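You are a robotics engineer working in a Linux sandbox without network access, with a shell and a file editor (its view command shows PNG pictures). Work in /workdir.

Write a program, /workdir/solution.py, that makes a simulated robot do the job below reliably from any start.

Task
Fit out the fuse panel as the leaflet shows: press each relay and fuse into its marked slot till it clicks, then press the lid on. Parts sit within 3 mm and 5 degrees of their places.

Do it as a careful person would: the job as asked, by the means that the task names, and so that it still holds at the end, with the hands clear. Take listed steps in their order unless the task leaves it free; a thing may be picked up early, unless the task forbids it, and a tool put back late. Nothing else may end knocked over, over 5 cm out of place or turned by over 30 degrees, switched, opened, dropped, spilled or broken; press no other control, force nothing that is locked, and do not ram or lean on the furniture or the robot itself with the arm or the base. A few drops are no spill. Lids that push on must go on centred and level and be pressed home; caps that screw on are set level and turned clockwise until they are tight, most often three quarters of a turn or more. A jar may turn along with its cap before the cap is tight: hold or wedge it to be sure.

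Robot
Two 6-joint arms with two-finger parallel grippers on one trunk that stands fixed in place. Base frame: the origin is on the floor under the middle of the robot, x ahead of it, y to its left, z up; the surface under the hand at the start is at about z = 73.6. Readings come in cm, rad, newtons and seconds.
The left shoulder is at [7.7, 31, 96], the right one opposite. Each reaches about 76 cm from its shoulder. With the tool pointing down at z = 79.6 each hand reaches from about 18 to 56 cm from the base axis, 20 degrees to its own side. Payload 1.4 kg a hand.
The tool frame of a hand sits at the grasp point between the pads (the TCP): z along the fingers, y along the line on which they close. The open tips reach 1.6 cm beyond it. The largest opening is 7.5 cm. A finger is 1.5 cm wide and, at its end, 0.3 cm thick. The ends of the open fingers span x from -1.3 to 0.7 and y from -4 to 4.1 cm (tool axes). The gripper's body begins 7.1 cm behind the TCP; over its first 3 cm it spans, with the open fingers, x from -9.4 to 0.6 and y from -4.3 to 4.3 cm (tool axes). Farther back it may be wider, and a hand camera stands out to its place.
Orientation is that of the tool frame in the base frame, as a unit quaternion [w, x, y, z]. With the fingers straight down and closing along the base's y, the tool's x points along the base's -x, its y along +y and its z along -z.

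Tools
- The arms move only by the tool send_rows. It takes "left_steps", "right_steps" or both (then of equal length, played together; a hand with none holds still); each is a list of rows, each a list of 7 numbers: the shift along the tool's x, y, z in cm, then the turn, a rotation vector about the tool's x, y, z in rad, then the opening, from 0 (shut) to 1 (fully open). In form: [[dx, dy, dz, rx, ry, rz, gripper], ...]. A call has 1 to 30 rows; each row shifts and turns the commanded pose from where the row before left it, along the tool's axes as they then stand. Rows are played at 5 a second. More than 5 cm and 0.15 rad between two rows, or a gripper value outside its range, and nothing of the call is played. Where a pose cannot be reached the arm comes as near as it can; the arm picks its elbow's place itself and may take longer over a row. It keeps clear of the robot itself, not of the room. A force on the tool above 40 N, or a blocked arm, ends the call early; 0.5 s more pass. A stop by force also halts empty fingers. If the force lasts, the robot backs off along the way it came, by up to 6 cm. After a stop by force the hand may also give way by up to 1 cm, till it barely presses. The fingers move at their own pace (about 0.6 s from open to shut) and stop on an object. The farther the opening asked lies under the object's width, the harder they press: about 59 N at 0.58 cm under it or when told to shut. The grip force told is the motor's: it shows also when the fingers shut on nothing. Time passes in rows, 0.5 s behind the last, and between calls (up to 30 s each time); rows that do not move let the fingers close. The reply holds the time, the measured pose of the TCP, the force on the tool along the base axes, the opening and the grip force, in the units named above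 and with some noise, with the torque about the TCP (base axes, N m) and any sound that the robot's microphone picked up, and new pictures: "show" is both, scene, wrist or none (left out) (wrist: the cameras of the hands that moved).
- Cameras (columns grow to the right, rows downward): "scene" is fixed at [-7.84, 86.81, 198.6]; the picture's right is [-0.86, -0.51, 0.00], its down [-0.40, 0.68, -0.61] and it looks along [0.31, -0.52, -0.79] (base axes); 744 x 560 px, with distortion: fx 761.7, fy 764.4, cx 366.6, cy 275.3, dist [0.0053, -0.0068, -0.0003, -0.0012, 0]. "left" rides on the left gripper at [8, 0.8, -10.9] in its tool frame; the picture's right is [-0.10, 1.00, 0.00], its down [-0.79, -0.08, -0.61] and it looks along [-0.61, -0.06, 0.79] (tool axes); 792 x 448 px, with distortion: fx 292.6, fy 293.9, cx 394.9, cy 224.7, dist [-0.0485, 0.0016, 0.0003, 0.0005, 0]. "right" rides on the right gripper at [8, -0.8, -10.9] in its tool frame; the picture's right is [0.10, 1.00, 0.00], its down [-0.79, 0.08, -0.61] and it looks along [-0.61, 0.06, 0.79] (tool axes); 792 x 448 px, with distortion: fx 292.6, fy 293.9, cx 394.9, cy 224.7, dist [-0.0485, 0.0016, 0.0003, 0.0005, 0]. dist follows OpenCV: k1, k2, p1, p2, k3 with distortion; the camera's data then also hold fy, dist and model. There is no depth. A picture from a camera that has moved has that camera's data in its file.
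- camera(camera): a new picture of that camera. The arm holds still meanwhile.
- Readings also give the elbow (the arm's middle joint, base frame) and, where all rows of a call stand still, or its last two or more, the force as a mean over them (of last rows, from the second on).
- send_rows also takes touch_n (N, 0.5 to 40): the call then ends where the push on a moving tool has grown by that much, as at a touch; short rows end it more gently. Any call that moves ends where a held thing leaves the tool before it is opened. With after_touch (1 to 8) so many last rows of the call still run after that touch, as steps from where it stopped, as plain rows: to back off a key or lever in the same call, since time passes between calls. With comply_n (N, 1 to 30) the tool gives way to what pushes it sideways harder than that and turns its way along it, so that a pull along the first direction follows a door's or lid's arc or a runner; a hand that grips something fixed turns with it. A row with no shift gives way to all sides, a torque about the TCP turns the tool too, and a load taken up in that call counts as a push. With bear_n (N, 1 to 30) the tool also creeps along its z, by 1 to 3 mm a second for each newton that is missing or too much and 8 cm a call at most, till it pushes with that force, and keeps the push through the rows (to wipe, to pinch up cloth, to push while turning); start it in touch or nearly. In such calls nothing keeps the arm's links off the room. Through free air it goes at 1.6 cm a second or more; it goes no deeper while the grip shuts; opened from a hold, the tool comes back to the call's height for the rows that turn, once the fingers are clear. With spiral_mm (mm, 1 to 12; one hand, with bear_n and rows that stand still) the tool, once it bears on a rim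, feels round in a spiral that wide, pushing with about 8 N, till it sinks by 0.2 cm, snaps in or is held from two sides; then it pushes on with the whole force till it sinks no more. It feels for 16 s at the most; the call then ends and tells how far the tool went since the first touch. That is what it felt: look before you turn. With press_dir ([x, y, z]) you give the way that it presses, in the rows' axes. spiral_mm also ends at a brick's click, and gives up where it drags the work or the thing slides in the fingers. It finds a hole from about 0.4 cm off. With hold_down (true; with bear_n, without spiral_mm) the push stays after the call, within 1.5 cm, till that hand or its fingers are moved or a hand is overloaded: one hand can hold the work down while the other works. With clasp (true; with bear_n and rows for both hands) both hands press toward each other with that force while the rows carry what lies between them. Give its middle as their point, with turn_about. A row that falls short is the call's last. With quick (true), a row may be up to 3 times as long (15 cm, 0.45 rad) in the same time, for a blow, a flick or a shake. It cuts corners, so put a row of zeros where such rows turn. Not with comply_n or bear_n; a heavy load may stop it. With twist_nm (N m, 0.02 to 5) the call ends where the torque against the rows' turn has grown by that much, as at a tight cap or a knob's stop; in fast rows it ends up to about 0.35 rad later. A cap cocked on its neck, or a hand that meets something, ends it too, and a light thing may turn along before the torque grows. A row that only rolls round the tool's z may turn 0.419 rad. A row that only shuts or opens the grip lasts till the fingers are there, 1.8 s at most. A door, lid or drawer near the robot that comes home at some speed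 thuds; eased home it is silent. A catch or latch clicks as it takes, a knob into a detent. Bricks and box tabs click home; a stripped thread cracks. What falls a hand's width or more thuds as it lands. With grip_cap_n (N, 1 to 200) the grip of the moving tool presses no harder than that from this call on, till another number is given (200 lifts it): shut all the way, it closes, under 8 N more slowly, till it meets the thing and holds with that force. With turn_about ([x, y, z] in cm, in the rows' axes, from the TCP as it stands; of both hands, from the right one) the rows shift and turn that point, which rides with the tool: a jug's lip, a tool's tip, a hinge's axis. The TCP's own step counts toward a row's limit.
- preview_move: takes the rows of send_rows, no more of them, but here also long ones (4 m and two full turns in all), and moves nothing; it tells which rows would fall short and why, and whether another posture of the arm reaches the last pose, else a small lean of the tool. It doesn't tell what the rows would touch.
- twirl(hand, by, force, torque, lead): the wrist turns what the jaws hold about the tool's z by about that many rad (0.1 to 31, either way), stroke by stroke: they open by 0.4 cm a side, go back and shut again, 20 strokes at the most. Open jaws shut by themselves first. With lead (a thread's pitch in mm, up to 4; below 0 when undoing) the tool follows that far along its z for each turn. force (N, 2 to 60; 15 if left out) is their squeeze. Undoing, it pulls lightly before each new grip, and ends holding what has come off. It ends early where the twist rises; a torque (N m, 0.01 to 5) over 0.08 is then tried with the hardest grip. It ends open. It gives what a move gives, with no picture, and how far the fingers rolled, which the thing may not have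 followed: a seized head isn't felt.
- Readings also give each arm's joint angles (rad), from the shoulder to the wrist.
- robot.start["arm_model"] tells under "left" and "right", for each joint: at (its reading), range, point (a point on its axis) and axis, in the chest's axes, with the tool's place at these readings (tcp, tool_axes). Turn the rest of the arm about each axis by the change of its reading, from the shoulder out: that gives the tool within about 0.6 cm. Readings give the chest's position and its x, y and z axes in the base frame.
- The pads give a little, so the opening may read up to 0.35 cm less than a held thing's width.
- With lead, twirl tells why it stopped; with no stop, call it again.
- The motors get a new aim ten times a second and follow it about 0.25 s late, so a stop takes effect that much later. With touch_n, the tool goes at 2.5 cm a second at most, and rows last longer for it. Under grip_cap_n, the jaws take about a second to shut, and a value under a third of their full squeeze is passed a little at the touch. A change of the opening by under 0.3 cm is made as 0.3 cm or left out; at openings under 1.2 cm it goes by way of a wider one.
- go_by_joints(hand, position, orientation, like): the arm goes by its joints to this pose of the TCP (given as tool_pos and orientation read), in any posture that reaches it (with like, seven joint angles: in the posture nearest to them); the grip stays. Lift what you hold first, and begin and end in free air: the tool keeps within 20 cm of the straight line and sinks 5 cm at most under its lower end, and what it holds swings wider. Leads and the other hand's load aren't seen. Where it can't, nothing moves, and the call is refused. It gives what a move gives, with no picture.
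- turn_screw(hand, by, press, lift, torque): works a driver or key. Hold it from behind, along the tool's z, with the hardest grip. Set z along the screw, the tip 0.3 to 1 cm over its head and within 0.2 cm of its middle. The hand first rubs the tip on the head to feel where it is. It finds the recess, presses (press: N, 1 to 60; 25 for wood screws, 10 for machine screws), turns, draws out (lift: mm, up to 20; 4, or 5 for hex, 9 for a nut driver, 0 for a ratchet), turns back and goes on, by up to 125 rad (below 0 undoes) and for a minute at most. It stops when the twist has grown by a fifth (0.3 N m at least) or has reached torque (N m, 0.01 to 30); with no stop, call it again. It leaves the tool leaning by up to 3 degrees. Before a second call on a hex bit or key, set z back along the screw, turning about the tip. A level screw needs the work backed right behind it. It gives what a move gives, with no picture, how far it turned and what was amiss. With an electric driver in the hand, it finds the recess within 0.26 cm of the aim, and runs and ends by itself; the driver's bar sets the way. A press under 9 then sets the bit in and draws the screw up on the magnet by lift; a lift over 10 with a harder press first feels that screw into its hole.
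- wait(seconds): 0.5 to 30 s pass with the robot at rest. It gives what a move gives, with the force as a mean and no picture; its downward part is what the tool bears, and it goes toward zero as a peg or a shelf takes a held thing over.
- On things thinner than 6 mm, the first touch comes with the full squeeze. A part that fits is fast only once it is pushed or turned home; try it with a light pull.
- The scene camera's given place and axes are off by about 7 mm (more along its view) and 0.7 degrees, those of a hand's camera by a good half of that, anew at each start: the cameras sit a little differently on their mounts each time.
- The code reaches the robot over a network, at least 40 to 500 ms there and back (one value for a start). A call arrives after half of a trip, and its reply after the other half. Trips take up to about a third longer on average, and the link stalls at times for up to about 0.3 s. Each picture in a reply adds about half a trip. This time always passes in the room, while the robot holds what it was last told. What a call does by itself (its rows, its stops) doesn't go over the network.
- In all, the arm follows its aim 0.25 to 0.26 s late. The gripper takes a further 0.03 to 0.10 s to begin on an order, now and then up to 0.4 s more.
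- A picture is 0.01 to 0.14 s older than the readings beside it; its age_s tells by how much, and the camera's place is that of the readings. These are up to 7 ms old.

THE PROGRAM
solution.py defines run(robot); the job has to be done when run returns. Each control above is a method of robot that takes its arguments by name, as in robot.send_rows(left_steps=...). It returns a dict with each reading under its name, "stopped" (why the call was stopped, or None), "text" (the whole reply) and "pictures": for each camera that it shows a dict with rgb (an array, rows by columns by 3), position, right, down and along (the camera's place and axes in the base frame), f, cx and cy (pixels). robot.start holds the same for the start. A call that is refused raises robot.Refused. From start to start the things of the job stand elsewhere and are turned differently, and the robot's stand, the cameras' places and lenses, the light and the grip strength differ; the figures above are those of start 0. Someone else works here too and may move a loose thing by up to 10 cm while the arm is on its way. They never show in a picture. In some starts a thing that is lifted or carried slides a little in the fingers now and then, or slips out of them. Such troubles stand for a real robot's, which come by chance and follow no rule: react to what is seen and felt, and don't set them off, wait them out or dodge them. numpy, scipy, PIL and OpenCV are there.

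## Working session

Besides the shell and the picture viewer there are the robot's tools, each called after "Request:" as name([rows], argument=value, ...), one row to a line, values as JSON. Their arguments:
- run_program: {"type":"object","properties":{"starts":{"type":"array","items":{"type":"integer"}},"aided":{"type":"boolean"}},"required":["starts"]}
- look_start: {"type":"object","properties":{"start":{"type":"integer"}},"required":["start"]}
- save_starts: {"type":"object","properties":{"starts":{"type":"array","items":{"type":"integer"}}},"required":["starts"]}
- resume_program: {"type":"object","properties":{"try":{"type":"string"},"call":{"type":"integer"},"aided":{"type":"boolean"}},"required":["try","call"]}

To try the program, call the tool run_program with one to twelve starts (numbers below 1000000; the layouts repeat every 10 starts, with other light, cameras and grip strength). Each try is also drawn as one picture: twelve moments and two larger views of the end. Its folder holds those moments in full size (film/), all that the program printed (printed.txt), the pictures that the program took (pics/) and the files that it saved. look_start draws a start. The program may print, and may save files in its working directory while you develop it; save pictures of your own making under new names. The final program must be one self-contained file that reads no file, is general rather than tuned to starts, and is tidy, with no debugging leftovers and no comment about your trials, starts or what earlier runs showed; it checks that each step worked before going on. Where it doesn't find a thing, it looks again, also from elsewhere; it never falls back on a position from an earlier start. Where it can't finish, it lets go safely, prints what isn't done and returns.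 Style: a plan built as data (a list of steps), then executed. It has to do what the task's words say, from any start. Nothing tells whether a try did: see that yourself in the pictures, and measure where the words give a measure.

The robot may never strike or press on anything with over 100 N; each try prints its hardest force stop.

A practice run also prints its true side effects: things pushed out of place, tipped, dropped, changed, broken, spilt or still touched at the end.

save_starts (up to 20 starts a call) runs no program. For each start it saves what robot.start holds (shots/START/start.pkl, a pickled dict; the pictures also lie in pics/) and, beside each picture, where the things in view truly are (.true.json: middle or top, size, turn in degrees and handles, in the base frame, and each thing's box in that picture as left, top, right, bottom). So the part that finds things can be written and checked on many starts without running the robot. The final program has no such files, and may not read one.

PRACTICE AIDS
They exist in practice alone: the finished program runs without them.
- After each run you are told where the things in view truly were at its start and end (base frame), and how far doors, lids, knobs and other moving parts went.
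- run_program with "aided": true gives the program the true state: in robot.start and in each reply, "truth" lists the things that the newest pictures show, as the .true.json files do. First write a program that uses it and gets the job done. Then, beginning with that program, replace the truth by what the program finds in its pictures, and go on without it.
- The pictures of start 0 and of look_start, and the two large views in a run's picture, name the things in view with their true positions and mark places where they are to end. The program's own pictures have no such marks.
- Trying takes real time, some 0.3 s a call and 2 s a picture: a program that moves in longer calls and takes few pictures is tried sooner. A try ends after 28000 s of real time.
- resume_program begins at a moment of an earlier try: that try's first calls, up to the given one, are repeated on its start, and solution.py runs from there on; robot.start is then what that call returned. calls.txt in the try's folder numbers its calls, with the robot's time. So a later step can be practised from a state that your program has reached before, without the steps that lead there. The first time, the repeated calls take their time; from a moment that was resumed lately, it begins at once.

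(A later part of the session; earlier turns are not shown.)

```bash
cd /workdir && cat src/70_spotting.py src/80_moving.py src/82_looking.py
```

```text
# ---------------------------------------------------------------- telling things in pictures

# The ranges of hue (degrees), saturation and brightness (the bench's is 1) of a thing's upper face.
PALE = (None, (-1, 0.22), (1.15, 9))
LOOKS = {
    "stand": PALE, "lid": (None, (-1, 0.45), (-1, 1.0)), "FAN": PALE, "MAIN": PALE,
    "PUMP": ((11, 27), (0.27, 0.82), (0.85, 2.6)),
    "20 A": ((42, 70), (0.27, 2), (1.3, 9)), "30 A": ((108, 142), (0.3, 2), (1.3, 9)),
    "40 A": ((18, 42), (0.27, 2), (1.6, 9)), "50 A": ((-15, 11), (0.27, 2), (1.1, 9)),
    "60 A": ((192, 232), (0.22, 2), (1.0, 9)),
}


def inside(values, bounds, softness):
    return np.clip(np.minimum(values - bounds[0], bounds[1] - values) / softness + 0.5, 0, 1)


def likeness(view, kind):
    """How much each pixel looks like the upper face of that kind of thing."""
    rgb = blur(view.rgb, 0.7)
    hue, saturation, bright = cv2.split(cv2.cvtColor(rgb, cv2.COLOR_RGB2HSV))
    hue_range, saturations, brightnesses = LOOKS[kind]
    tint = inside((hue + 60) % 360 - 60, hue_range, 5) if hue_range else inside(hues(rgb)[0], (-0.1, 0.075), 0.04)
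    return tint * inside(saturation, saturations, 0.1) * inside(bright / view.brightness, brightnesses, 0.3)


def best_rectangle(chart, half):
    """The score, centre and yaw of the rectangle that stands out most on a chart of the bench."""
    left, top, width, height = cv2.boundingRect((chart > 0.3).astype(np.uint8))
    best = 0.0, np.zeros(2), 0.0
    if width:
        radius = int((length(half) + 1) / CELL)
        points = grid(*[np.arange(-radius, radius + 1) * CELL] * 2)[:, ::-1]
        for yaw in np.arange(0, np.pi, 0.4 / length(half)):
            beyond = (np.abs(points @ rot(yaw * UP)[:2, :2]) - half).max(axis=1).reshape(2 * radius + 1, -1)
            core, ring = inside(beyond, (-99, 0), CELL), inside(beyond, (0.1, 0.7), CELL)
            scores = cv2.filter2D(chart[top:top + height, left:left + width], -1, core / core.sum() - 0.8 * ring / ring.sum(),
                                  borderType=cv2.BORDER_CONSTANT)
            _, score, _, cell = cv2.minMaxLoc(scores)
            if score > best[0]:
                best = score, MAP_ORIGIN + CELL * np.add(cell, (left, top)), yaw
    return best


def level_spread(pose, shift=1.0, turn=0.3):
    """How far a thing that lies on a level top may be off, along its own axes."""
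    up = pose[2, :3] ** 2
    return np.concatenate([0.04 + shift * (1 - up), 0.005 + turn * up])


def face_rims(view, box, local):
    """For each face of a box that shows well: points on its rim, the ways out from them, and its colour."""
    middle, half = box
    eye = inverse(local)[:3, 3] - middle
    for axis in range(3):
        normal, u, v = np.roll(np.eye(3), -axis, axis=0)
        centre = middle + normal * half * np.sign(eye[axis])
        ways = np.repeat([u, -u, v, -v], 9, axis=0)
        points = centre + (ways + np.cross(normal, ways) * np.tile(np.linspace(-0.8, 0.8, 9), 4)[:, None]) * half
        pixels = view.pixels(apply(local, points))
        if abs(eye[axis]) > half[axis] and min(cv2.minAreaRect(pixels.astype(np.float32))[1]) > 6:
            inner = view.pixels(apply(local, centre + 0.6 * (points - centre)))
            shown = sample(view.clear, inner) > 0
            if shown.sum() > 5:
                yield points, ways, np.tile(np.median(sample(view.rgb, inner)[shown], axis=0), (len(points), 1))


def snap(view, box, guess, spread, reach=0.45, held=False):
    """The pose near the guess at which the box's edges lie on those in the picture, and the share of them that do."""
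    rgb, state, share = blur(view.rgb, 0.6), np.zeros(7), 0.0
    prior = np.diag(np.append(spread, 0.4) ** -2.0)
    for narrowing in (1, 0.7, 0.4, 0.2, 0):
        local = inverse(view.pose) @ nudge(guess, state[:6])
        faces = list(face_rims(view, box, local))
        if not faces:
            return guess, 0.0
        points, ways, colours = (np.vstack(column) for column in zip(*faces))
        pixels = view.pixels(apply(local, points))
        along = view.pixels(apply(local, points + 0.01 * (np.abs(points - box[0]) < 0.9 * box[1]))) - pixels
        across = unit(along[:, ::-1] * [1, -1])
        across *= np.sign(((view.pixels(apply(local, points + 0.01 * ways)) - pixels) * across).sum(axis=1))[:, None]
        width = max(2.0, narrowing * reach * view.lens[0, 0] / max(local[2, 3], 8))
        offsets = np.arange(-width - 2, width + 0.6, 0.5)
        profile = sample(rgb, pixels[:, None] + offsets[:, None] * across[:, None])
        own = np.exp(-(length(profile - colours[:, None]) / (14 + 0.25 * length(colours))[:, None]) ** 2)
        slope = length(profile[:, 5:] - profile[:, 3:-2])
        offsets = offsets[4:-1]
        worth = np.sqrt(slope) * own[:, :-5] * np.exp(-(offsets / width) ** 2 / 2)
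        near = np.abs(offsets - offsets[worth.argmax(axis=1), None]) < 1.1
        misses = np.average(offsets * near, axis=1, weights=near * slope ** 3 + 1e-9)
        strength = worth.max(axis=1) ** 2
        shown = sample(np.ones_like(view.clear) if held else view.clear, pixels + 1.5 * across) > 0
        trials = nudge(local, 1e-3 * np.eye(6))
        jacobian = np.column_stack([*((view.pixels(apply(trials, points)) - pixels) * across).sum(axis=-1) * 1e3, np.ones(len(points))])
        misses, step = misses - state[6], np.zeros(7)
        for tolerance in (width, width / 2, width / 3):
            weights = shown * strength / (strength + 8) / (1 + ((misses - jacobian @ step) / tolerance) ** 2) ** 2
            step = np.linalg.solve(jacobian.T * weights @ jacobian + prior, jacobian.T * weights @ misses - prior @ state)
        state += step
        share = (shown & (strength > 3) & (np.abs(misses - jacobian @ step) < 1)).sum() / max(shown.sum(), 0.7 * len(points))
    return nudge(guess, state[:6]), share


def blade_evidence(view, shape, pose):
    """How clearly blades stand out from their background where that pose would have them."""
    local = inverse(view.pose) @ pose
    body = cv2.convexHull(view.pixels(apply(local, shape.corners[0] * 1.08)).astype(np.float32))
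    contrasts, in_front = [], inverse(local)[2, 3] < -shape.half[2]
    for (centre, half), depth in product(shape.boxes[1:], (-0.6, -0.2, 0.2)):
        cut = view.pixels(apply(local, centre + half * grid([-1, 1], [-1, 1], [depth])))
        middle = cut.mean(axis=0)
        across = unit((view.pixels(apply(local, centre + half * UP)) - middle)[::-1] * [1, -1])
        width = np.abs((cut - middle) @ across).max()
        line = middle + np.outer([-width - 2, width + 2, *np.linspace(-0.8, 0.8, 5) * width], across)
        if sample(view.clear, line).all() and (in_front or cv2.pointPolygonTest(body, middle.tolist(), False) < 0):
            colours = sample(view.rgb, line).astype(float)
            apart = length(colours[2:, None] - colours[:2]).min(axis=1) / view.brightness
            contrasts.append(np.tanh(0.75 * np.median(apart) if abs(pose[2, 0]) > 0.7 else length(apart) / 3))
    return sum(contrasts) / (len(contrasts) + 3)


def edge_field(view):
    """The edges in a picture as vectors of twice their angle, much the same in any light."""
    rgb = blur(view.rgb, 0.9) + 5
    down, right = np.gradient(rgb, axis=(0, 1))
    field = ((right + 1j * down) ** 2).sum(axis=2)
    field /= np.sqrt(np.abs(field) * (blur(np.abs(field), 2.5) + 0.001 * blur(rgb.mean(axis=2), 4) ** 2)) + 1e-6
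    return np.dstack([field.real, field.imag]).astype(np.float32)


class Imprint:
    """The edges of a held thing in the hand's camera, by which a slide between the pads shows."""

    def __init__(self, view, shape, hold):
        pose, corners = view.tool @ hold, shape.corners + 0.08 * CORNERS
        pixels = np.argwhere(fill_hull(np.zeros_like(view.clear), view.project(apply(pose, corners)), 1) & view.clear)
        camera = inverse(pose) @ view.pose
        rays = np.insert(pixels[:, ::-1], 2, 1, axis=1) @ (camera[:3, :3] @ np.linalg.inv(view.lens)).T
        walls = (corners[:, [0, -1], None] - camera[:3, 3]) / rays
        enter, leave = walls.min(axis=1).max(axis=-1), walls.max(axis=1).min(axis=-1)
        points = camera[:3, 3] + rays * np.where(enter < leave, enter, 99).min(axis=0)[:, None] - shape.grip[0]
        marks = edge_field(view)[tuple(pixels.T)] * (length(points) < 6)[:, None]
        strongest = np.argsort(-length(marks))[:600:2]
        self.points, self.marks = points[strongest] @ hold[:3, :3].T, marks[strongest]
        self.pivot, self.width = apply(hold, shape.grip[0]), view.width

    def slide(self, view):
        """How the thing has moved in the tool's frame, or None if it has not."""
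        across = np.cross(unit(self.pivot - (inverse(view.tool) @ view.pose)[:3, 3]), [0, 1, 0])
        shift, aside, turn = grid(np.arange(-1, 1, 0.025), [-0.04, 0, 0.04], np.arange(-0.24, 0.25, 0.02)).T
        trials = frame(rot(np.outer(turn, [0, 1, 0])), self.pivot + np.outer(shift, across) + np.outer(aside, [0, 1, 0]))
        found = sample(edge_field(view), view.project(apply(view.tool @ trials, self.points)))
        scores = (found * self.marks).sum(axis=(1, 2)) / ((self.marks ** 2).sum() + 1) - 0.1 * np.hypot(shift, 3 * turn)
        if scores.max() < scores[(np.abs(shift) < 0.06) & (np.abs(turn) < 0.025)].max() + 0.04:
            return None
        return trials[scores.argmax()] @ frame(origin=-self.pivot)
# ---------------------------------------------------------------- moving about

BENCH_UNDER_CHEST = 22.0


class Mover:
    """Takes the hands from place to place, clear of everything known."""

    def __init__(self, robot):
        self.robot = robot
        chest = frame(np.transpose(robot.start["chest axes"]), robot.start["chest position"])
        self.arms = [Arm(robot, name, chest) for name in ("left", "right")]
        self.random = np.random.default_rng(0)
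        hands = [apply(arm.pose, CORNERS * 12) for arm in self.arms]
        self.bench = Bench(chest[2, 3] - BENCH_UNDER_CHEST, chest, hands)
        self.parking = {arm: self.drawn_in(arm, arm.joints[0]) for arm in self.arms}

    def drawn_in(self, arm, swing):
        place = arm.kin.base * [1, 1, 0] + 19 * heading(swing) + (self.bench.level + 28) * UP
        return arm.kin.solve(frame(tool_axes(swing, 0.0), place))

    def choose_parking(self):
        """An idle arm waits as far out to its side as there is room."""
        obstacles = self.bench.without()
        for arm, swing in product(self.arms, np.arange(-0.3, 1.2, 0.15)):
            posture = self.drawn_in(arm, swing * np.sign(arm.kin.base[1]))
            centres, radii = arm.balls(posture, FULL_OPENING)
            if (obstacles.distance(centres) - radii).min() > 2:
                self.parking[arm] = posture

    def partner(self, arm):
        return self.arms[arm is self.arms[0]]

    def partner_balls(self, arm, parked=True):
        other = self.partner(arm)
        posture = self.parking[other] if parked else other.posture
        centres, radii = other.balls(posture, other.opening)
        hand = apply(other.kin.forward(posture), [[0, 0, -2], [-4.4, 0, -8], [7, 0, -11.5]])
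        return np.vstack([hand, centres[radii > 3.5]]), np.append([6, 7.5, 4], radii[radii > 3.5]) + 2

    def park(self, arm):
        if np.abs(arm.posture - self.parking[arm]).max() > 0.1:
            self.travel(arm, self.parking[arm], alone=False)

    def route(self, arm, goal, obstacles):
        """Postures that lead to the goal: up, across by way of a free posture, and down."""
        kin, start = arm.kin, arm.posture
        other = self.partner_balls(arm, parked=False)
        ends = kin.forward(np.array([start, goal]))
        lifted = kin.solve(raised(ends[:, None], np.array([0, 3, 6, 10, 15, 22])))
        first, last = np.repeat(lifted[0], 6, axis=0), np.tile(lifted[1], (6, 1))
        best = (np.inf, np.inf, None)
        for spread in (0, 0.15, 0.15, 0.3, 0.3, 0.3, 0.3, 0.5, 0.5, 0.5, 0.5, 0.5, 0.7, 0.7, 0.7, 0.7):
            middle = (first + last) / 2 + spread * self.random.normal(size=first.shape)
            inner = [kin.within(posture, 0.12) for posture in (first, middle, last)]
            corners = np.array(np.broadcast_arrays(start, *inner, goal))
            way = np.vstack([np.linspace(a, b, n) for a, b, n in zip(corners, corners[1:], (6, 16, 16, 6))])
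            tool = kin.forward(way)
            centres, radii = arm.balls(way, arm.width)
            room = np.minimum(obstacles.clearance(arm, way, max(arm.width, arm.opening), other),
                              (centres[..., 2] - radii).min(axis=-1) - self.bench.level)
            cost = np.abs(np.diff(corners, axis=0) * [1.5, 1.5, 1, 1, 1, 0.7]).max(axis=-1).sum(axis=0)
            if arm.load:
                load = apply(tool @ arm.hold, arm.load.shape.points)
                gaps = [obstacles.distance(load), obstacles.trunk_distance(load), load[..., 2] - self.bench.level]
                room = np.minimum(room, np.min(gaps, axis=(0, -1)))
                cost += 3 * (look_up(self.bench.inland, tool[..., :3, 3]) < 6).mean(axis=0)
            moved = [length(centres - centres[end]).min(axis=-1) for end in (0, -1)]
            wanted = np.minimum(np.minimum(room[0] + 0.25 * moved[0], room[-1] + 0.25 * moved[1]) - 0.2, 2.5)
            lack = np.maximum(wanted - room, 0).max(axis=0)
            cost += 4 * lack + 20 * np.maximum(np.minimum(wanted, 0.8) - room, 0).max(axis=0)
            choice = cost.argmin()
            if cost[choice] < best[0]:
                best = cost[choice], lack[choice], corners[1:, choice]
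            if best[1] < 0.3:
                break
        if best[1] > 2:
            raise Setback(f"the {arm.name} arm has no free way")
        return best[2]

    def travel(self, arm, goal, beside=None, alone=True, **options):
        if alone:
            self.park(self.partner(arm))
        postures = self.route(arm, goal, self.bench.without(arm.load, beside))
        arm.follow(arm.reading_at(postures), **options)
# ---------------------------------------------------------------- looking

SIGHTING_NOISE = np.array([0.04, 0.04, 0.06, 0.0016, 0.0016, 0.0016])
PANEL_MARKS = grid(np.linspace(-5.5, 5.5, 5), np.linspace(-10, 10, 7), [0])


class Observer(Mover):
    """Finds the things on the bench, and learns the arms' errors from pictures of the panel."""

    def __init__(self, robot):
        super().__init__(robot)
        self.views = [arm.look() for arm in self.arms]
        self.open_view = dict(zip(self.arms, self.views))
        self.layout = LEAFLET
        self.marks = PanelPrint(self.layout)
        self.panel = None

    def look_from(self, arm, posture, alone=True):
        arm.opening = FULL_OPENING
        self.travel(arm, posture, alone=alone, still=1, show="wrist")
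        return arm.look()

    def find_panel(self):
        for lean, yaws in ((0.7, (-0.7, 0.0, 0.7)), (0.35, (1.1, 0.35, -0.35, -1.1)), (0.9, (-0.9, -0.2, 0.2, 0.9))):
            for arm, yaw in product(self.arms, yaws):
                pose = frame(tool_axes(yaw, lean))
                wrist = arm.kin.base + 24 * heading(arm.kin.rest[0]) + 24 * UP
                posture = arm.kin.solve(shifted(pose, wrist - apply(pose, arm.kin.wrist)))
                if arm.kin.margin(posture) > 0.05 and abs(yaw - posture[0]) < 1.3:
                    self.views.append(self.look_from(arm, posture, alone=False))
            if self.spot_panel():
                return self.take_in([], 70)
        raise Setback("the panel is not in sight")

    def spot_panel(self):
        for offset in (0, 3, -3, 6, -6):
            guesses = [(score, pose, view) for view in self.views
                       for score, pose in self.marks.find(view, self.bench.level + PANEL_HEIGHT + offset)]
            for _, pose, view in sorted(guesses, key=lambda guess: -guess[0])[:4]:
                if self.sight(view, pose, 12):
                    self.panel = Thing("panel", PANEL, pose)
                    self.bench.things.append(self.panel)
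                    self.calibrate()
                    return True
        return False

    def sight(self, view, pose, reach):
        """Measures the panel's pose in the view's camera, if enough of it shows within reach pixels of the guess."""
        local, view.sighting = inverse(view.pose) @ pose, None
        if sample(view.clear, view.pixels(apply(local, PANEL_MARKS))).mean() > 0.6:
            local = self.marks.search(view, local, reach) if reach else local
            local, share, information = self.marks.align(view, local, view.clear)
            if share > 0.7 and (not reach or sample(view.clear, view.pixels(apply(local, PANEL_MARKS))).mean() > 0.84):
                spread = np.linalg.inv(information + 1e-3 * np.eye(6)) + np.diag(SIGHTING_NOISE ** 2)
                view.sighting = local, np.linalg.inv(np.linalg.cholesky(spread))
        return view.sighting is not None

    def take_in(self, views, reach):
        """Adds views to the calibration and the chart. Sightings that disagree with the rest are made again."""
        self.views += views
        for view in self.views:
            if not view.sighting:
                self.sight(view, self.panel.pose, reach)
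        self.calibrate()
        for view in self.views:
            if not view.sighting or length((view.pose @ view.sighting[0])[:3, 3] - self.panel.place) > 0.5:
                self.sight(view, self.panel.pose, 0)
        self.calibrate()
        self.bench.chart(self.views)

    def calibrate(self):
        """Finds the arms' errors and the panel's pose that agree best with all sightings."""
        groups = []
        for arm in self.arms:
            seen = [(view.joints, view.trail, *view.sighting) for view in self.views if view.arm is arm and view.sighting]
            groups.append([np.array(column) for column in zip(*seen)])

        def misfit(values):
            terms = [values[4:]]
            for arm, group, errors in zip(self.arms, groups, USUAL_ERRORS + values[4:].reshape(2, -1) * ERROR_SPREAD):
                if group:
                    joints, trail, local, weight = group
                    off = difference(level_pose(values[3], values[:3]), arm.camera(joints, trail, errors) @ local)
                    off = (weight @ off[..., None])[..., 0]
                    terms.append((off / (1 + (off ** 2).sum(axis=1, keepdims=True) / 25) ** 0.4).ravel())
            return np.concatenate(terms)

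        first = np.concatenate([self.panel.place, rotvec(self.panel.pose)[2:],
                                *((arm.errors - USUAL_ERRORS) / ERROR_SPREAD for arm in self.arms)])
        values = least_squares(misfit, first, x_scale="jac", max_nfev=40).x
        self.panel.pose = level_pose(values[3], values[:3])
        self.bench.level = values[2] - PANEL_HEIGHT
        for arm, errors in zip(self.arms, USUAL_ERRORS + values[4:].reshape(2, -1) * ERROR_SPREAD):
            arm.adopt(errors)
        for view in self.views:
            view.correct()

    def vantages(self, arm, heights, count=5000):
        """Postures of all sorts that keep the hand well clear, at the given heights over the bench."""
        draw = self.random.uniform
        swing = draw(-2.1, 2.1, count)
        place = arm.kin.base * [1, 1, 0] + draw(10, 62, (count, 1)) * heading(swing)
        pose = frame(tool_axes(swing + draw(-1.9, 1.9, count), draw(-0.8, 1.0, count)), place)
        pose = raised(pose @ frame(rot(np.outer(draw(-0.25, 0.25, count), [1, 0, 0]))), self.bench.level + draw(*heights, count))
        postures = arm.kin.solve(pose)
        postures = postures[arm.kin.margin(postures) > 0.16]
        return postures[self.bench.without().clearance(arm, postures, FULL_OPENING, self.partner_balls(arm)) > 3.5]

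    def visibility(self, arm, postures, points):
        """How many pixels a level square cm at each point would get, and how steeply it would be seen."""
        view, cameras = self.open_view[arm], arm.kin.forward(postures) @ arm.mount
        local = apply(inverse(cameras), points)
        shown = sample(cv2.erode(view.clear, np.ones((15, 15)), borderValue=0), view.pixels(local)) * (local[..., 2] > 8)
        rays = cameras[:, None, :3, 3] - points
        plate = apply(self.bench.chest, PLATE_CENTRE) + PLATE_HALF * UP
        crossing = points + rays * (plate[2] - points[:, 2:]) / rays[..., 2:]
        shown = shown * np.any(np.abs(crossing - plate)[..., :2] > PLATE_HALF[:2], axis=-1)
        steep = rays[..., 2] / length(rays)
        return shown * steep * (view.lens[0, 0] / length(rays)) ** 2, steep

    def visit(self, stops):
        """Takes a picture at each (arm, posture), always going on to the nearest."""
        stops, views = list(stops), []
        while stops:
            last = views[-1].arm if views else None
            ways = [np.abs(posture - arm.posture).max() + 9 * (arm is not last) for arm, posture in stops]
            arm, posture = stops.pop(int(np.argmin(ways)))
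            try:
                views.append(self.look_from(arm, posture))
            except Setback:
                continue
        return views

    def scan(self, points, count, heights=(20, 36)):
        """Pictures that together show the points from above and from different sides."""
        stops, worth, eyes = [], [], []
        for arm in self.arms:
            postures = self.vantages(arm, heights)[:500]
            if len(postures):
                density, steep = self.visibility(arm, postures, points)
                stops += [(arm, posture) for posture in postures]
                worth.append(np.sqrt(np.minimum(density / 120, 1)) * steep)
                eyes.append(apply(arm.kin.forward(postures), arm.mount[:3, 3]))
        if not stops:
            raise Setback("there is no room to look around")
        worth, eyes, need, chosen = np.vstack(worth), np.vstack(eyes), np.ones(len(points)), []
        for _ in range(count):
            best = np.argmax(worth ** 2 @ need)
            chosen.append(stops[best])
            need *= 1 - 0.85 * worth[best] ** 2
            worth *= np.minimum(length(eyes - eyes[best]) / 14, 1)[:, None]
        return self.visit(chosen)

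    def bench_points(self):
        points = apply(self.panel.pose, grid(np.arange(-32, 25, 4), np.arange(-60, 61, 4), [-PANEL_HEIGHT]))
        return points[look_up(self.bench.top, points)]

    def survey(self):
        self.take_in(self.scan(self.bench_points(), 9), 40)
        self.choose_parking()

    def learn_errors(self):
        """Looks at the panel from those postures that tell the most about each arm."""
        stops = []
        for arm in self.arms:
            postures = self.vantages(arm, (9, 26), 20000)
            density = self.visibility(arm, postures, apply(self.panel.pose, PANEL_MARKS))[0]
            worth = np.minimum(density.mean(axis=1) / 130, 1) * ((density > 0).mean(axis=1) > 0.8)
            order = np.argsort(-worth)[:300]
            postures, worth = postures[order], worth[order]
            seen = [inverse(arm.camera(postures, 0, arm.errors + errors)) @ self.panel.pose
                    for errors in np.vstack([0 * ERROR_SPREAD, 0.01 * np.diag(ERROR_SPREAD)])]
            slopes = np.stack([difference(seen[0], other) * 100 / SIGHTING_NOISE for other in seen[1:]], axis=-1)
            gains = np.swapaxes(slopes, 1, 2) @ slopes * worth[:, None, None] ** 3
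            known = np.eye(len(ERROR_SPREAD))
            for _ in range(9):
                best = np.linalg.slogdet(known + gains)[1].argmax()
                known = known + gains[best]
                gains[best] = 0
                stops.append((arm, postures[best]))
        self.take_in(self.visit(stops), 40)
```

```bash
cd /workdir && cat src/84_finding.py src/86_planning.py src/90_handling.py
```

```text
# ---------------------------------------------------------------- finding things

GOOD_MATCH = 0.4


def best_views(views, place, count=5):
    def worth(view):
        ray = view.pose[:3, 3] - place
        shown = sample(view.clear, view.project(place + CORNERS * [2, 2, 1])).mean()
        return shown ** 3 * ray[2] ** 2 / length(ray) ** 4

    return [view for view in sorted(views, key=worth, reverse=True)[:count] if worth(view) > 0]


@dataclass
class Match:
    """How well the colour fits, how well everything does, and how clear it is which way the blades point."""

    colour: float
    overall: float
    clarity: float
    pose: np.ndarray


class Finder(Observer):
    """Keeps track of where the loose things are."""

    def spot(self, thing, views, area, rest):
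        """The best match for the thing, resting in that way, within an area of the bench."""
        shape = thing.shape
        half = np.abs(rest[:3, :3]) @ shape.half
        score, centre, yaw = best_rectangle(self.bench.overlay(views, thing.kind, rest[2, 3] + half[2]) * area, half[:2])
        ground = level_pose(yaw, [*centre, self.bench.level])
        views = best_views(views, (ground @ rest)[:3, 3])
        turns = level_pose(np.arange(0, 4, 1 if shape is RELAY else 2) * np.pi / 2) @ rest
        evidence = 0.1 * (length(rotvec(inverse(thing.pose) @ ground @ turns)) < np.pi / 4)
        steps, shares = [np.zeros(6)], [0.05]
        for view in views:
            pose, share = snap(view, shape.body, ground @ rest, level_spread(rest))
            steps.append(difference(ground, pose @ inverse(rest)) * [1, 1, 0, 0, 0, 1])
            shares.append(share)
            evidence += [share * blade_evidence(view, shape, pose @ inverse(rest) @ turn) for turn in turns]
        pose = nudge(ground, np.average(steps, axis=0, weights=np.square(shares))) @ turns[evidence.argmax()]
        agreement = sum(snap(view, shape.body, pose, level_spread(pose, 0, 0), 0.2)[1] for view in views) / max(len(views), 1)
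        second, first = np.sort(evidence)[-2:] / (sum(shares) + 0.5)
        return Match(score, score + agreement + first, first - second, pose)

    def vacant(self, thing):
        """Where on the bench no other known thing is."""
        others = self.bench.heights([other for other in self.bench.things if other not in (thing, self.panel)])
        small = thing.shape in (FUSE, RELAY)
        return (self.bench.inland > 0) & (others + small * self.bench.fixed == 0) & (self.bench.heights([self.panel]) < 2)

    def take_stock(self):
        stock = [("stand", shape) for shape in STANDS] + [("lid", LID)]
        stock += [(kind, FUSE) for row in self.layout[1:] for kind in row] + [(kind, RELAY) for kind in self.layout[0]]
        self.bench.things = [self.panel]
        for kind, shape in stock:
            thing = Thing(kind, shape, self.panel.pose)
            for wider in (False, True):
                if wider:
                    self.survey()
                match = self.spot(thing, self.views, self.vacant(thing), shape.rests[0])
                if match.colour > GOOD_MATCH:
                    thing.pose, thing.lost = match.pose, shape in (FUSE, RELAY) and match.clarity < 0.08
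                    self.bench.things.append(thing)
                    break
            if shape is LID:
                self.bench.chart(self.views)
        pale = [thing for thing in self.bench.things if thing.kind in ("FAN", "MAIN")]
        for thing, kind in zip(sorted(pale, key=self.whiteness), sorted(thing.kind for thing in pale)):
            thing.kind = kind
        self.views = []

    def whiteness(self, thing):
        top = thing.place + grid([-0.6, 0, 0.6], [-0.6, 0, 0.6], [1.4])
        colours = [np.median(sample(view.rgb, view.project(top)), axis=0) / view.brightness
                   for view in best_views(self.views, thing.place)]
        return np.median([green * ((red + 0.1) / (blue + 0.1)) ** 4 for red, green, blue in colours])

    def hidden(self, thing, view):
        """The share of the thing's grip that other things hide in the view."""
        middle, half = thing.shape.grip
        rays = np.linspace(apply(thing.pose, middle + 0.8 * CORNERS * half), view.pose[:3, 3], 60)
        heights = look_up(self.bench.heights([other for other in self.bench.things if other is not thing]), rays)
        return np.any(rays[..., 2] < self.bench.level + heights, axis=0).mean()

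    def refine(self, thing, view, reach):
        """Corrects the thing's pose from a close picture; tells whether the picture agrees with it."""
        if self.hidden(thing, view) > 0.3:
            return True
        spread = level_spread(thing.pose, 0.5, 0.03) if thing.shape is LID else level_spread(thing.pose)
        pose, share = snap(view, thing.shape.grip, thing.pose, spread, reach)
        agrees = share > (0.2 if thing.shape is LID else 0.33)
        if agrees:
            turn = rot(rotvec(pose @ inverse(thing.pose)) * UP)
            thing.pose = frame(turn @ thing.pose[:3, :3], [*pose[:2, 3], thing.place[2]])
        return agrees

    def confirm(self, thing, view):
        if not self.refine(thing, view, 0.8) and not thing.vouched:
            thing.lost = True
            raise Setback(f"the {thing.kind} is not where it was")
        thing.vouched = False

    def search(self, thing):
        """Looks for a thing round its last place, then all over the bench."""
        around = thing.place * [1, 1, 0] + grid(np.arange(-12, 13, 3), np.arange(-12, 13, 3), [self.bench.level])
        near = fill_hull(blank_map(), cells(around + length(thing.shape.half) * np.sign(around - thing.place)), 1) > 0
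        views = []
        for points, count, area in ((around, 3, near), (self.bench_points(), 8, self.bench.top)):
            views += self.scan(points, count, (12, 30))
            area = area & self.vacant(thing)
            matches = [self.spot(thing, views, area, rest) for rest in thing.shape.rests]
            match = max(matches, key=lambda match: match.overall + 0.15 * (match is matches[thing.rest]))
            if match.colour > GOOD_MATCH + 0.1:
                thing.vouched = length(match.pose[:3, 3] - thing.place) < 0.7
                thing.pose, thing.lost = match.pose, False
                return
        raise Setback(f"the {thing.kind} is not in sight")
# ---------------------------------------------------------------- planning

HOVER = 5.0
FINGER_ROOM = 1.4
TIP_CORNERS = np.array([[0.7, 0, 1.6], [-0.8, 0, 1.6]])
HALF_TURNS = level_pose(np.array([0, np.pi]))


def grasps(shape):
    """The tool poses, in the thing's frame, by which it may be held."""
    pitches = np.radians([12, 24, 34, 43, 53, 65, 78, 90, 102, 115, 127, 137])
    pitches = [*-pitches[:3], 0, *pitches[:6]] if shape is LID else [*-pitches, 0, *pitches]
    yaw, pitch = grid(np.arange(0, 4, 2 if shape is FUSE else 1) * np.pi / 2, pitches).T
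    axes = tool_axes(yaw, pitch)
    if shape is FUSE:
        tips = heading(yaw) * (np.sign(pitch) * (0.4 - 0.75 * np.abs(np.cos(pitch))))[:, None]
        return frame(axes, tips - axes @ TIP_CORNERS.mean(axis=0))
    return frame(axes, shape.grip[0] - axes[..., 2] * [1, 1, 1.4 if shape is LID else 1])


def grip_width(shape, grasp=frame()):
    return 2 * shape.grip[1] @ np.abs(grasp[:3, 1])


@dataclass
class Move:
    """The arm takes the thing by that tool pose in its frame, and brings it to the goal pose."""

    cost: float
    action: str = ""
    thing: Thing = None
    arm: Arm = None
    grasp: np.ndarray = None
    goal: np.ndarray = None


class Planner(Finder):
    """Chooses how to take a thing, and where to put it down on its way."""

    def __init__(self, robot):
        super().__init__(robot)
        self.failed = {arm: [] for arm in self.arms}

    def effort(self, tools, obstacles, opening, hover=HOVER):
        """How awkward the tool poses are for each arm (last axis); infinite where they cannot be taken."""
        costs = np.full((len(tools), 2), np.inf)
        for side, arm in enumerate(self.arms):
            postures = arm.kin.solve(raised(tools[:, None], np.array([0, hover])))
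            margins, other = arm.kin.margin(postures).min(axis=1), self.partner_balls(arm)
            reached = np.flatnonzero(margins > 0.05)
            for first in range(0, len(reached), 500):
                some = reached[first:first + 500]
                centres, radii = arm.balls(postures[some, 0], opening)
                above = (centres[..., 2] - radii - 0.5 * (radii > 1.5)).min(axis=1) > self.bench.level - 0.1
                room = obstacles.clearance(arm, postures[some], opening, other).min(axis=1)
                cost = 0.08 / margins[some] + 0.3 / np.maximum(room + 0.25, 0.01)
                cost += sum(2 * np.exp(-length(postures[some, 0] - bad) ** 2 / 0.05) for bad in self.failed[arm])
                costs[some, side] = np.where(above & (room > -0.1), cost, np.inf)
        return costs

    def grasp_effort(self, shape, poses, obstacles, room=FINGER_ROOM):
        """The effort for each pose of the thing, each grasp and each arm."""
        holds = grasps(shape)
        up = poses[:, None, 2:3, :3] @ holds[:, :3, :3]
        pose, grasp = np.nonzero((np.abs(up[..., 0, 1]) < 0.1) & (up[..., 0, 2] < -0.4) & (up[..., 0, 0] < 0.7))
        costs = np.full((len(poses), len(holds), 2), np.inf, np.float32)
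        costs[pose, grasp] = self.effort(poses[pose] @ holds[grasp], obstacles, grip_width(shape) + room)
        return costs

    def stops(self, shape, obstacles, count=22):
        """Poses in which a thing can be put down with room to spare, spread over the reach of the arms."""
        radius = length(shape.points).max()
        spots = grid(np.arange(-10, 70, 2), np.arange(-90, 90, 2), [self.bench.level])
        reach = np.min([length((spots - arm.kin.base)[:, :2]) for arm in self.arms], axis=0)
        free = np.minimum(obstacles.flat[..., 0], self.bench.inland - 4 * (shape is not LID))
        room = look_up(free, spots) - min(radius, 8)
        spots, room = (values[(room > 2) & (reach < 51 + radius)] for values in (spots, room))
        chosen, apart = [], np.full(len(spots), 99.0)
        for _ in range(min(count, len(spots))):
            chosen.append(np.argmax(apart * np.minimum(room, 6)))
            apart = np.minimum(apart, length(spots - spots[chosen[-1]]))
        spot, turn, rest = grid(range(len(chosen)), range(16), range(len(shape.rests))).astype(int).T
        poses = level_pose((turn + spot / count) * np.pi / 8, spots[chosen][spot]) @ shape.rests[rest]
        return poses[look_up(free, apply(poses, shape.points)).min(axis=-1) > 1.5]

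    def may_be_tilted(self, thing, obstacles):
        points = apply(thing.pose, thing.shape.points)
        return look_up(obstacles.flat, points)[:, 0].min() < 0.3 or points[:, 2].min() > self.bench.level + 0.5

    def outlook(self, thing, seat, obstacles, regrasps=True):
        """The goals for the held thing, the two seats first, and the effort to go by each goal, grasp and arm."""
        shape, seats = thing.shape, seat @ HALF_TURNS
        fitting = 2 * self.grasp_effort(shape, seats, obstacles, 0.3)
        if not regrasps:
            return seats, fitting
        stops, to_go = self.stops(shape, obstacles), fitting.min(axis=0)
        handling = self.grasp_effort(shape, stops, obstacles)
        detour = 1.5 + 0.004 * (length(stops[:, :3, 3] - thing.place) + length((stops - seat)[:, :3, 3]))
        for _ in range(4):
            by_stop = handling + ((handling + to_go).min(axis=(1, 2)) + detour)[:, None, None]
            to_go = np.minimum(to_go, by_stop.min(axis=0, initial=np.inf))
        return np.concatenate([seats, stops]), np.concatenate([fitting, by_stop])

    def plan_carry(self, thing, seat, direct=True):
        """The first move on the easiest way to the seat, over any number of regrasps."""
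        obstacles = self.bench.without(thing)
        taking = self.grasp_effort(thing.shape, thing.pose[None], obstacles)[0]
        if np.isinf(taking.min()):
            return Move(np.inf)
        tilted = self.may_be_tilted(thing, obstacles)
        for regrasps in (False, True):
            goals, efforts = self.outlook(thing, seat, obstacles, regrasps)
            totals = taking + efforts + 3 * (tilted & (goals[:, 2, :3] @ thing.pose[2, :3] < 0.9))[:, None, None]
            totals[:2] += 9 * tilted if direct else np.inf
            if totals.min() < 2.5:
                break
        goal, grasp, side = np.unravel_index(totals.argmin(), totals.shape)
        return Move(totals.min(), "fit" if goal < 2 else "carry", thing, self.arms[side], grasps(thing.shape)[grasp], goals[goal])

    def plan_put_down(self, arm):
        """Where the held thing is best put: back in its place, or else near it."""
        thing, obstacles = arm.load, self.bench.without(arm.load)
        stops = np.concatenate([thing.pose[None], self.stops(thing.shape, obstacles)])
        costs = self.effort(stops @ inverse(arm.hold), obstacles, arm.width + FINGER_ROOM)[:, self.arms.index(arm)]
        costs[0] += 9 * self.may_be_tilted(thing, obstacles)
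        return stops[np.argmin(costs + 0.02 * length(difference(thing.pose, stops) * [1, 1, 1, 10, 10, 10]))]

    def way_home(self, thing, obstacles):
        """A chart of how far the thing has to be dragged, round the others, to be within easy reach."""
        points = MAP_ORIGIN + 2 * CELL * np.stack(np.meshgrid(*(np.arange(size // 2) for size in MAP_SIZE)), axis=-1)
        reach = np.min([length(points - arm.kin.base[:2]) for arm in self.arms], axis=0)
        room, inland = obstacles.flat[::2, ::2, 0], self.bench.inland[::2, ::2]
        toll = (0.5 + 1.5 * (room < 2) + 6 * (room < 1.2) + 9 * (inland == 0) + np.clip(reach - 66, 0, 9) / 6).astype(np.float32)
        way = np.where((reach < 50) & (room > 4) & (inland > 12), 0, 999).astype(np.float32)
        for step in range(120):
            kernel = cv2.getStructuringElement(cv2.MORPH_CROSS if step % 2 else cv2.MORPH_RECT, (3, 3))
            way = np.minimum(way, cv2.erode(way, kernel) + toll * (1 if step % 2 else 1.4))
        return cv2.resize(way, MAP_SIZE)

    def touches(self, thing, arm):
        """Tool poses in which the fingertips rest on the thing's top, and that place."""
        inset = np.maximum(thing.shape.half - 2.5, 0)
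        top = apply(thing.pose, np.clip(apply(inverse(thing.pose), arm.kin.base), -inset, inset))
        top[2] = apply(thing.pose, thing.shape.corners[0])[:, 2].max()
        yaws = np.arange(0, 2 * np.pi, 0.13)
        yaw, lean, roll = np.vstack([grid(yaws, np.arange(-0.6, 1.15, 0.1), [0]),
                                     grid(yaws, np.arange(0.5, 1.35, 0.1), [-1.9, -1.2, -0.6, 0.6, 1.2, 1.9])]).T
        axes = tool_axes(yaw, lean) @ rot(np.outer(roll, UP))
        tips = np.swapaxes(axes @ TIP_CORNERS.T, 1, 2)
        lowest = np.average(tips, axis=1, weights=np.broadcast_to(np.exp(-10 * tips[..., 2:]), tips.shape))
        outward = unit((top - arm.kin.base) * [1, 1, 0])
        return frame(axes, top - lowest + 0.3 * np.abs(axes[:, 2, 1:2]) * UP + 0.15 * outward), top

    def slides(self, thing, top, obstacles, to_go):
        """The free ways to slide the thing about a point of its top, as steps, and how much is left to do after each."""
        turns = [0] if thing.shape is LID else [0, -0.45, 0.45, -0.9, 0.9]
        distance, direction, turn = grid([1, 2.5, 4.5, 7, 10, 14], np.arange(24) * np.pi / 12, turns).T
        shares = np.linspace(0, 1, 13)[:, None]
        slides = level_pose(shares * turn, top + (shares * distance)[..., None] * heading(direction)) @ frame(origin=-top)
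        room = look_up(np.minimum(obstacles.flat[..., 0], self.bench.inland), apply(slides @ thing.pose, thing.shape.points))
        crowding = np.maximum(0.5 - room, 0).sum(axis=-1)
        free = crowding.max(axis=0) <= crowding[0] + 0.5
        slides, ends, way = slides[:, free], slides[-1, free] @ thing.pose, self.way_home(thing, obstacles)
        gain = look_up(way, thing.place) - look_up(way, ends[:, :3, 3])
        after = (2 * self.grasp_effort(thing.shape, ends, obstacles) + 0.3 * to_go).min(axis=(1, 2))
        after = np.minimum(after, np.where(gain > 1, 9, np.inf))
        return slides, after - 0.1 * np.minimum(gain, 30) + (0.03 * distance + np.abs(turn))[free]

    def plan_drag(self, thing, seat):
        """The fingertips bear on the thing behind its middle, so that it does not tip, and slide it nearer."""
        obstacles, best = self.bench.without(thing), Move(np.inf)
        to_go = self.outlook(thing, seat, obstacles)[1].min(axis=0)
        for side, arm in enumerate(self.arms):
            tools, top = self.touches(thing, arm)
            tools = tools[np.isfinite(self.effort(raised(tools, 0.4), self.bench.without(), 0.9, 3)[:, side])]
            if not len(tools) or np.isinf(to_go.min()):
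                continue
            slides, after = self.slides(thing, top, obstacles, to_go)
            pulls = unit(apply(slides[-1], top) - top)
            behind = 0.5 * pulls * np.minimum(1 / np.abs(pulls @ thing.pose[:3, :3] / thing.shape.half).max(axis=1, keepdims=True), 1.6)
            behind *= 1.35 if thing.shape is RELAY else 1
            starting = self.effort(tools, obstacles, 0.9, 3)[:, side] + np.abs(tools[:, 2, 1]) + self.random.uniform(0, 1, len(tools))
            for tool in tools[np.argsort(starting)[:25]]:
                usable = np.flatnonzero(np.isfinite(after) & ((slides[-1, :, 0, 1] == 0) | (abs(tool[2, 1]) < 0.1)))
                usable = usable[np.argsort(after[usable])[:60]]
                ways = slides[::6, usable] @ shifted(tool, -behind[usable])
                efforts = self.effort(ways.reshape(-1, 4, 4), obstacles, 0.9, 3)[:, side].reshape(3, -1)
                costs = 5 + abs(tool[2, 1]) + after[usable] + 2 * efforts.mean(axis=0)
                if costs.min(initial=np.inf) < best.cost:
                    choice = costs.argmin()
                    best = Move(costs[choice], "drag", thing, arm, inverse(thing.pose) @ ways[0, choice], slides[-1, usable[choice]] @ thing.pose)
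        return best
# ---------------------------------------------------------------- handling


class Handler(Planner):
    """Picks things up, puts them down and drags them."""

    def approach(self, move, opening, hover):
        arm, thing = move.arm, move.thing
        arm.opening = opening
        self.travel(arm, arm.kin.solve(raised(thing.pose @ move.grasp, hover)), still=1, show="wrist")
        self.confirm(thing, arm.look())

    def settle(self, arm, pose, tolerance, tries=3):
        """Corrects the tool's place till it is within the tolerance along each of its axes."""
        for _ in range(tries):
            if np.all(np.abs(difference(pose, arm.pose)[:3]) < tolerance):
                break
            arm.slide(pose, 0.3)

    def rise(self, arm, height=HOVER):
        heights = np.linspace(height, 1, 5)
        reached = arm.kin.margin(arm.kin.solve(raised(arm.pose, heights))) > 0.02
        arm.slide(raised(arm.pose, heights[reached.argmax()]))

    def pick(self, move):
        arm, thing, shape = move.arm, move.thing, move.thing.shape
        self.approach(move, grip_width(shape) + FINGER_ROOM, HOVER)
        arm.slide(raised(thing.pose @ move.grasp, 1.4), still=1, show="wrist")
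        self.refine(thing, arm.look(), 0.45)
        self.settle(arm, thing.pose @ move.grasp, [0.17, 0.25, 0.2])
        off, thing.lost = difference(thing.pose @ move.grasp, arm.pose), True
        if length(off[:3]) > 0.6:
            raise Setback(f"something keeps the fingers from the {thing.kind}")
        arm.set_opening(0, show="wrist")
        if not -0.4 < arm.width - grip_width(shape, move.grasp) < 0.08:
            raise Setback(f"the fingers missed the {thing.kind}")
        view, hold = arm.look(), inverse(nudge(move.grasp, off * [1, 0, 1, 0, 1, 0]))
        in_sight = self.hidden(thing, view) == 0
        if in_sight and shape is not LID:
            pose, _ = snap(view, shape.grip, view.tool @ hold, level_spread(thing.pose, 0.15, 0.01), 0.3, held=True)
            hold = inverse(view.tool) @ pose
        arm.load, arm.hold, arm.imprint, thing.lost = thing, hold, Imprint(view, shape, hold), False
        self.rise(arm)
        if not in_sight:
            arm.imprint = Imprint(arm.look(), shape, hold)

    def bring(self, arm, pose, hover):
        """Carries the held thing to over that pose. Gives the view from there, and whether the thing has slid."""
        self.travel(arm, arm.kin.solve(raised(pose @ inverse(arm.hold), hover)), still=1, show="wrist")
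        if abs(arm.width - arm.imprint.width) > 0.4:
            raise Setback(f"the {arm.load.kind} has slipped")
        view = arm.look()
        slide = arm.imprint.slide(view)
        if slide is not None:
            arm.hold = slide @ arm.hold
            arm.imprint = Imprint(view, arm.load.shape, arm.hold)
        return view, slide is not None

    def let_go(self, arm, room=FINGER_ROOM):
        arm.load = None
        arm.set_opening(arm.width + room)
        self.rise(arm)

    def put_down(self, arm, pose):
        thing = arm.load
        self.bring(arm, pose, 3)
        tool = pose @ inverse(arm.hold)
        arm.slide(raised(tool, 0.4))
        arm.ramp((arm.pushing(tool, -1.5 * UP, arm.hold[:3, 3]), 4))
        thing.pose = shifted(pose, ((arm.pose @ arm.hold)[:3, 3] - pose[:3, 3]) * [1, 1, 0])
        self.let_go(arm)

    def carry(self, move):
        self.pick(move)
        self.put_down(move.arm, move.goal)

    def drag(self, move):
        """Goes slowly, as joints that trail their commands would lift the tips."""
        arm, thing = move.arm, move.thing
        self.approach(move, 1.2 if abs((thing.pose @ move.grasp)[2, 1]) < 0.1 else 0.0, 3)
        step, shares = difference(thing.pose, move.goal), np.linspace(0, 1, 41)
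        turns = np.abs(np.diff(arm.kin.solve(nudge(thing.pose, np.outer(shares, step)) @ move.grasp), axis=0)).max(axis=1)
        rows = np.append(0, np.cumsum(np.maximum(turns / 0.018, length(step[:3]) / 20)))
        shares = np.interp([0, 0, 0.3, *np.arange(1, rows[-1] + 1)], rows, shares)
        tools, bearing = nudge(thing.pose, np.outer(shares, step)) @ move.grasp, 8 if thing.shape is LID else 4
        self.settle(arm, raised(tools[0], 0.4), 0.2)
        arm.ramp((arm.pushing(tools[0], -0.7 * bearing * UP), 4))
        arm.stroke(tools, bearing * (0.3 * unit(move.goal[:3, 3] - thing.place) - UP))
        arm.ramp((arm.pushing(arm.pose_under(-bearing * UP), -2 * UP), 2))
        thing.pose = shifted(move.goal, (arm.pose - tools[-1])[:3, 3] * [1, 1, 0])
        self.rise(arm, 3.5)
        thing.lost = thing.shape is LID
        if not thing.lost:
            arm.set_opening(FULL_OPENING - 2, show="wrist")
            self.confirm(thing, arm.look())
```

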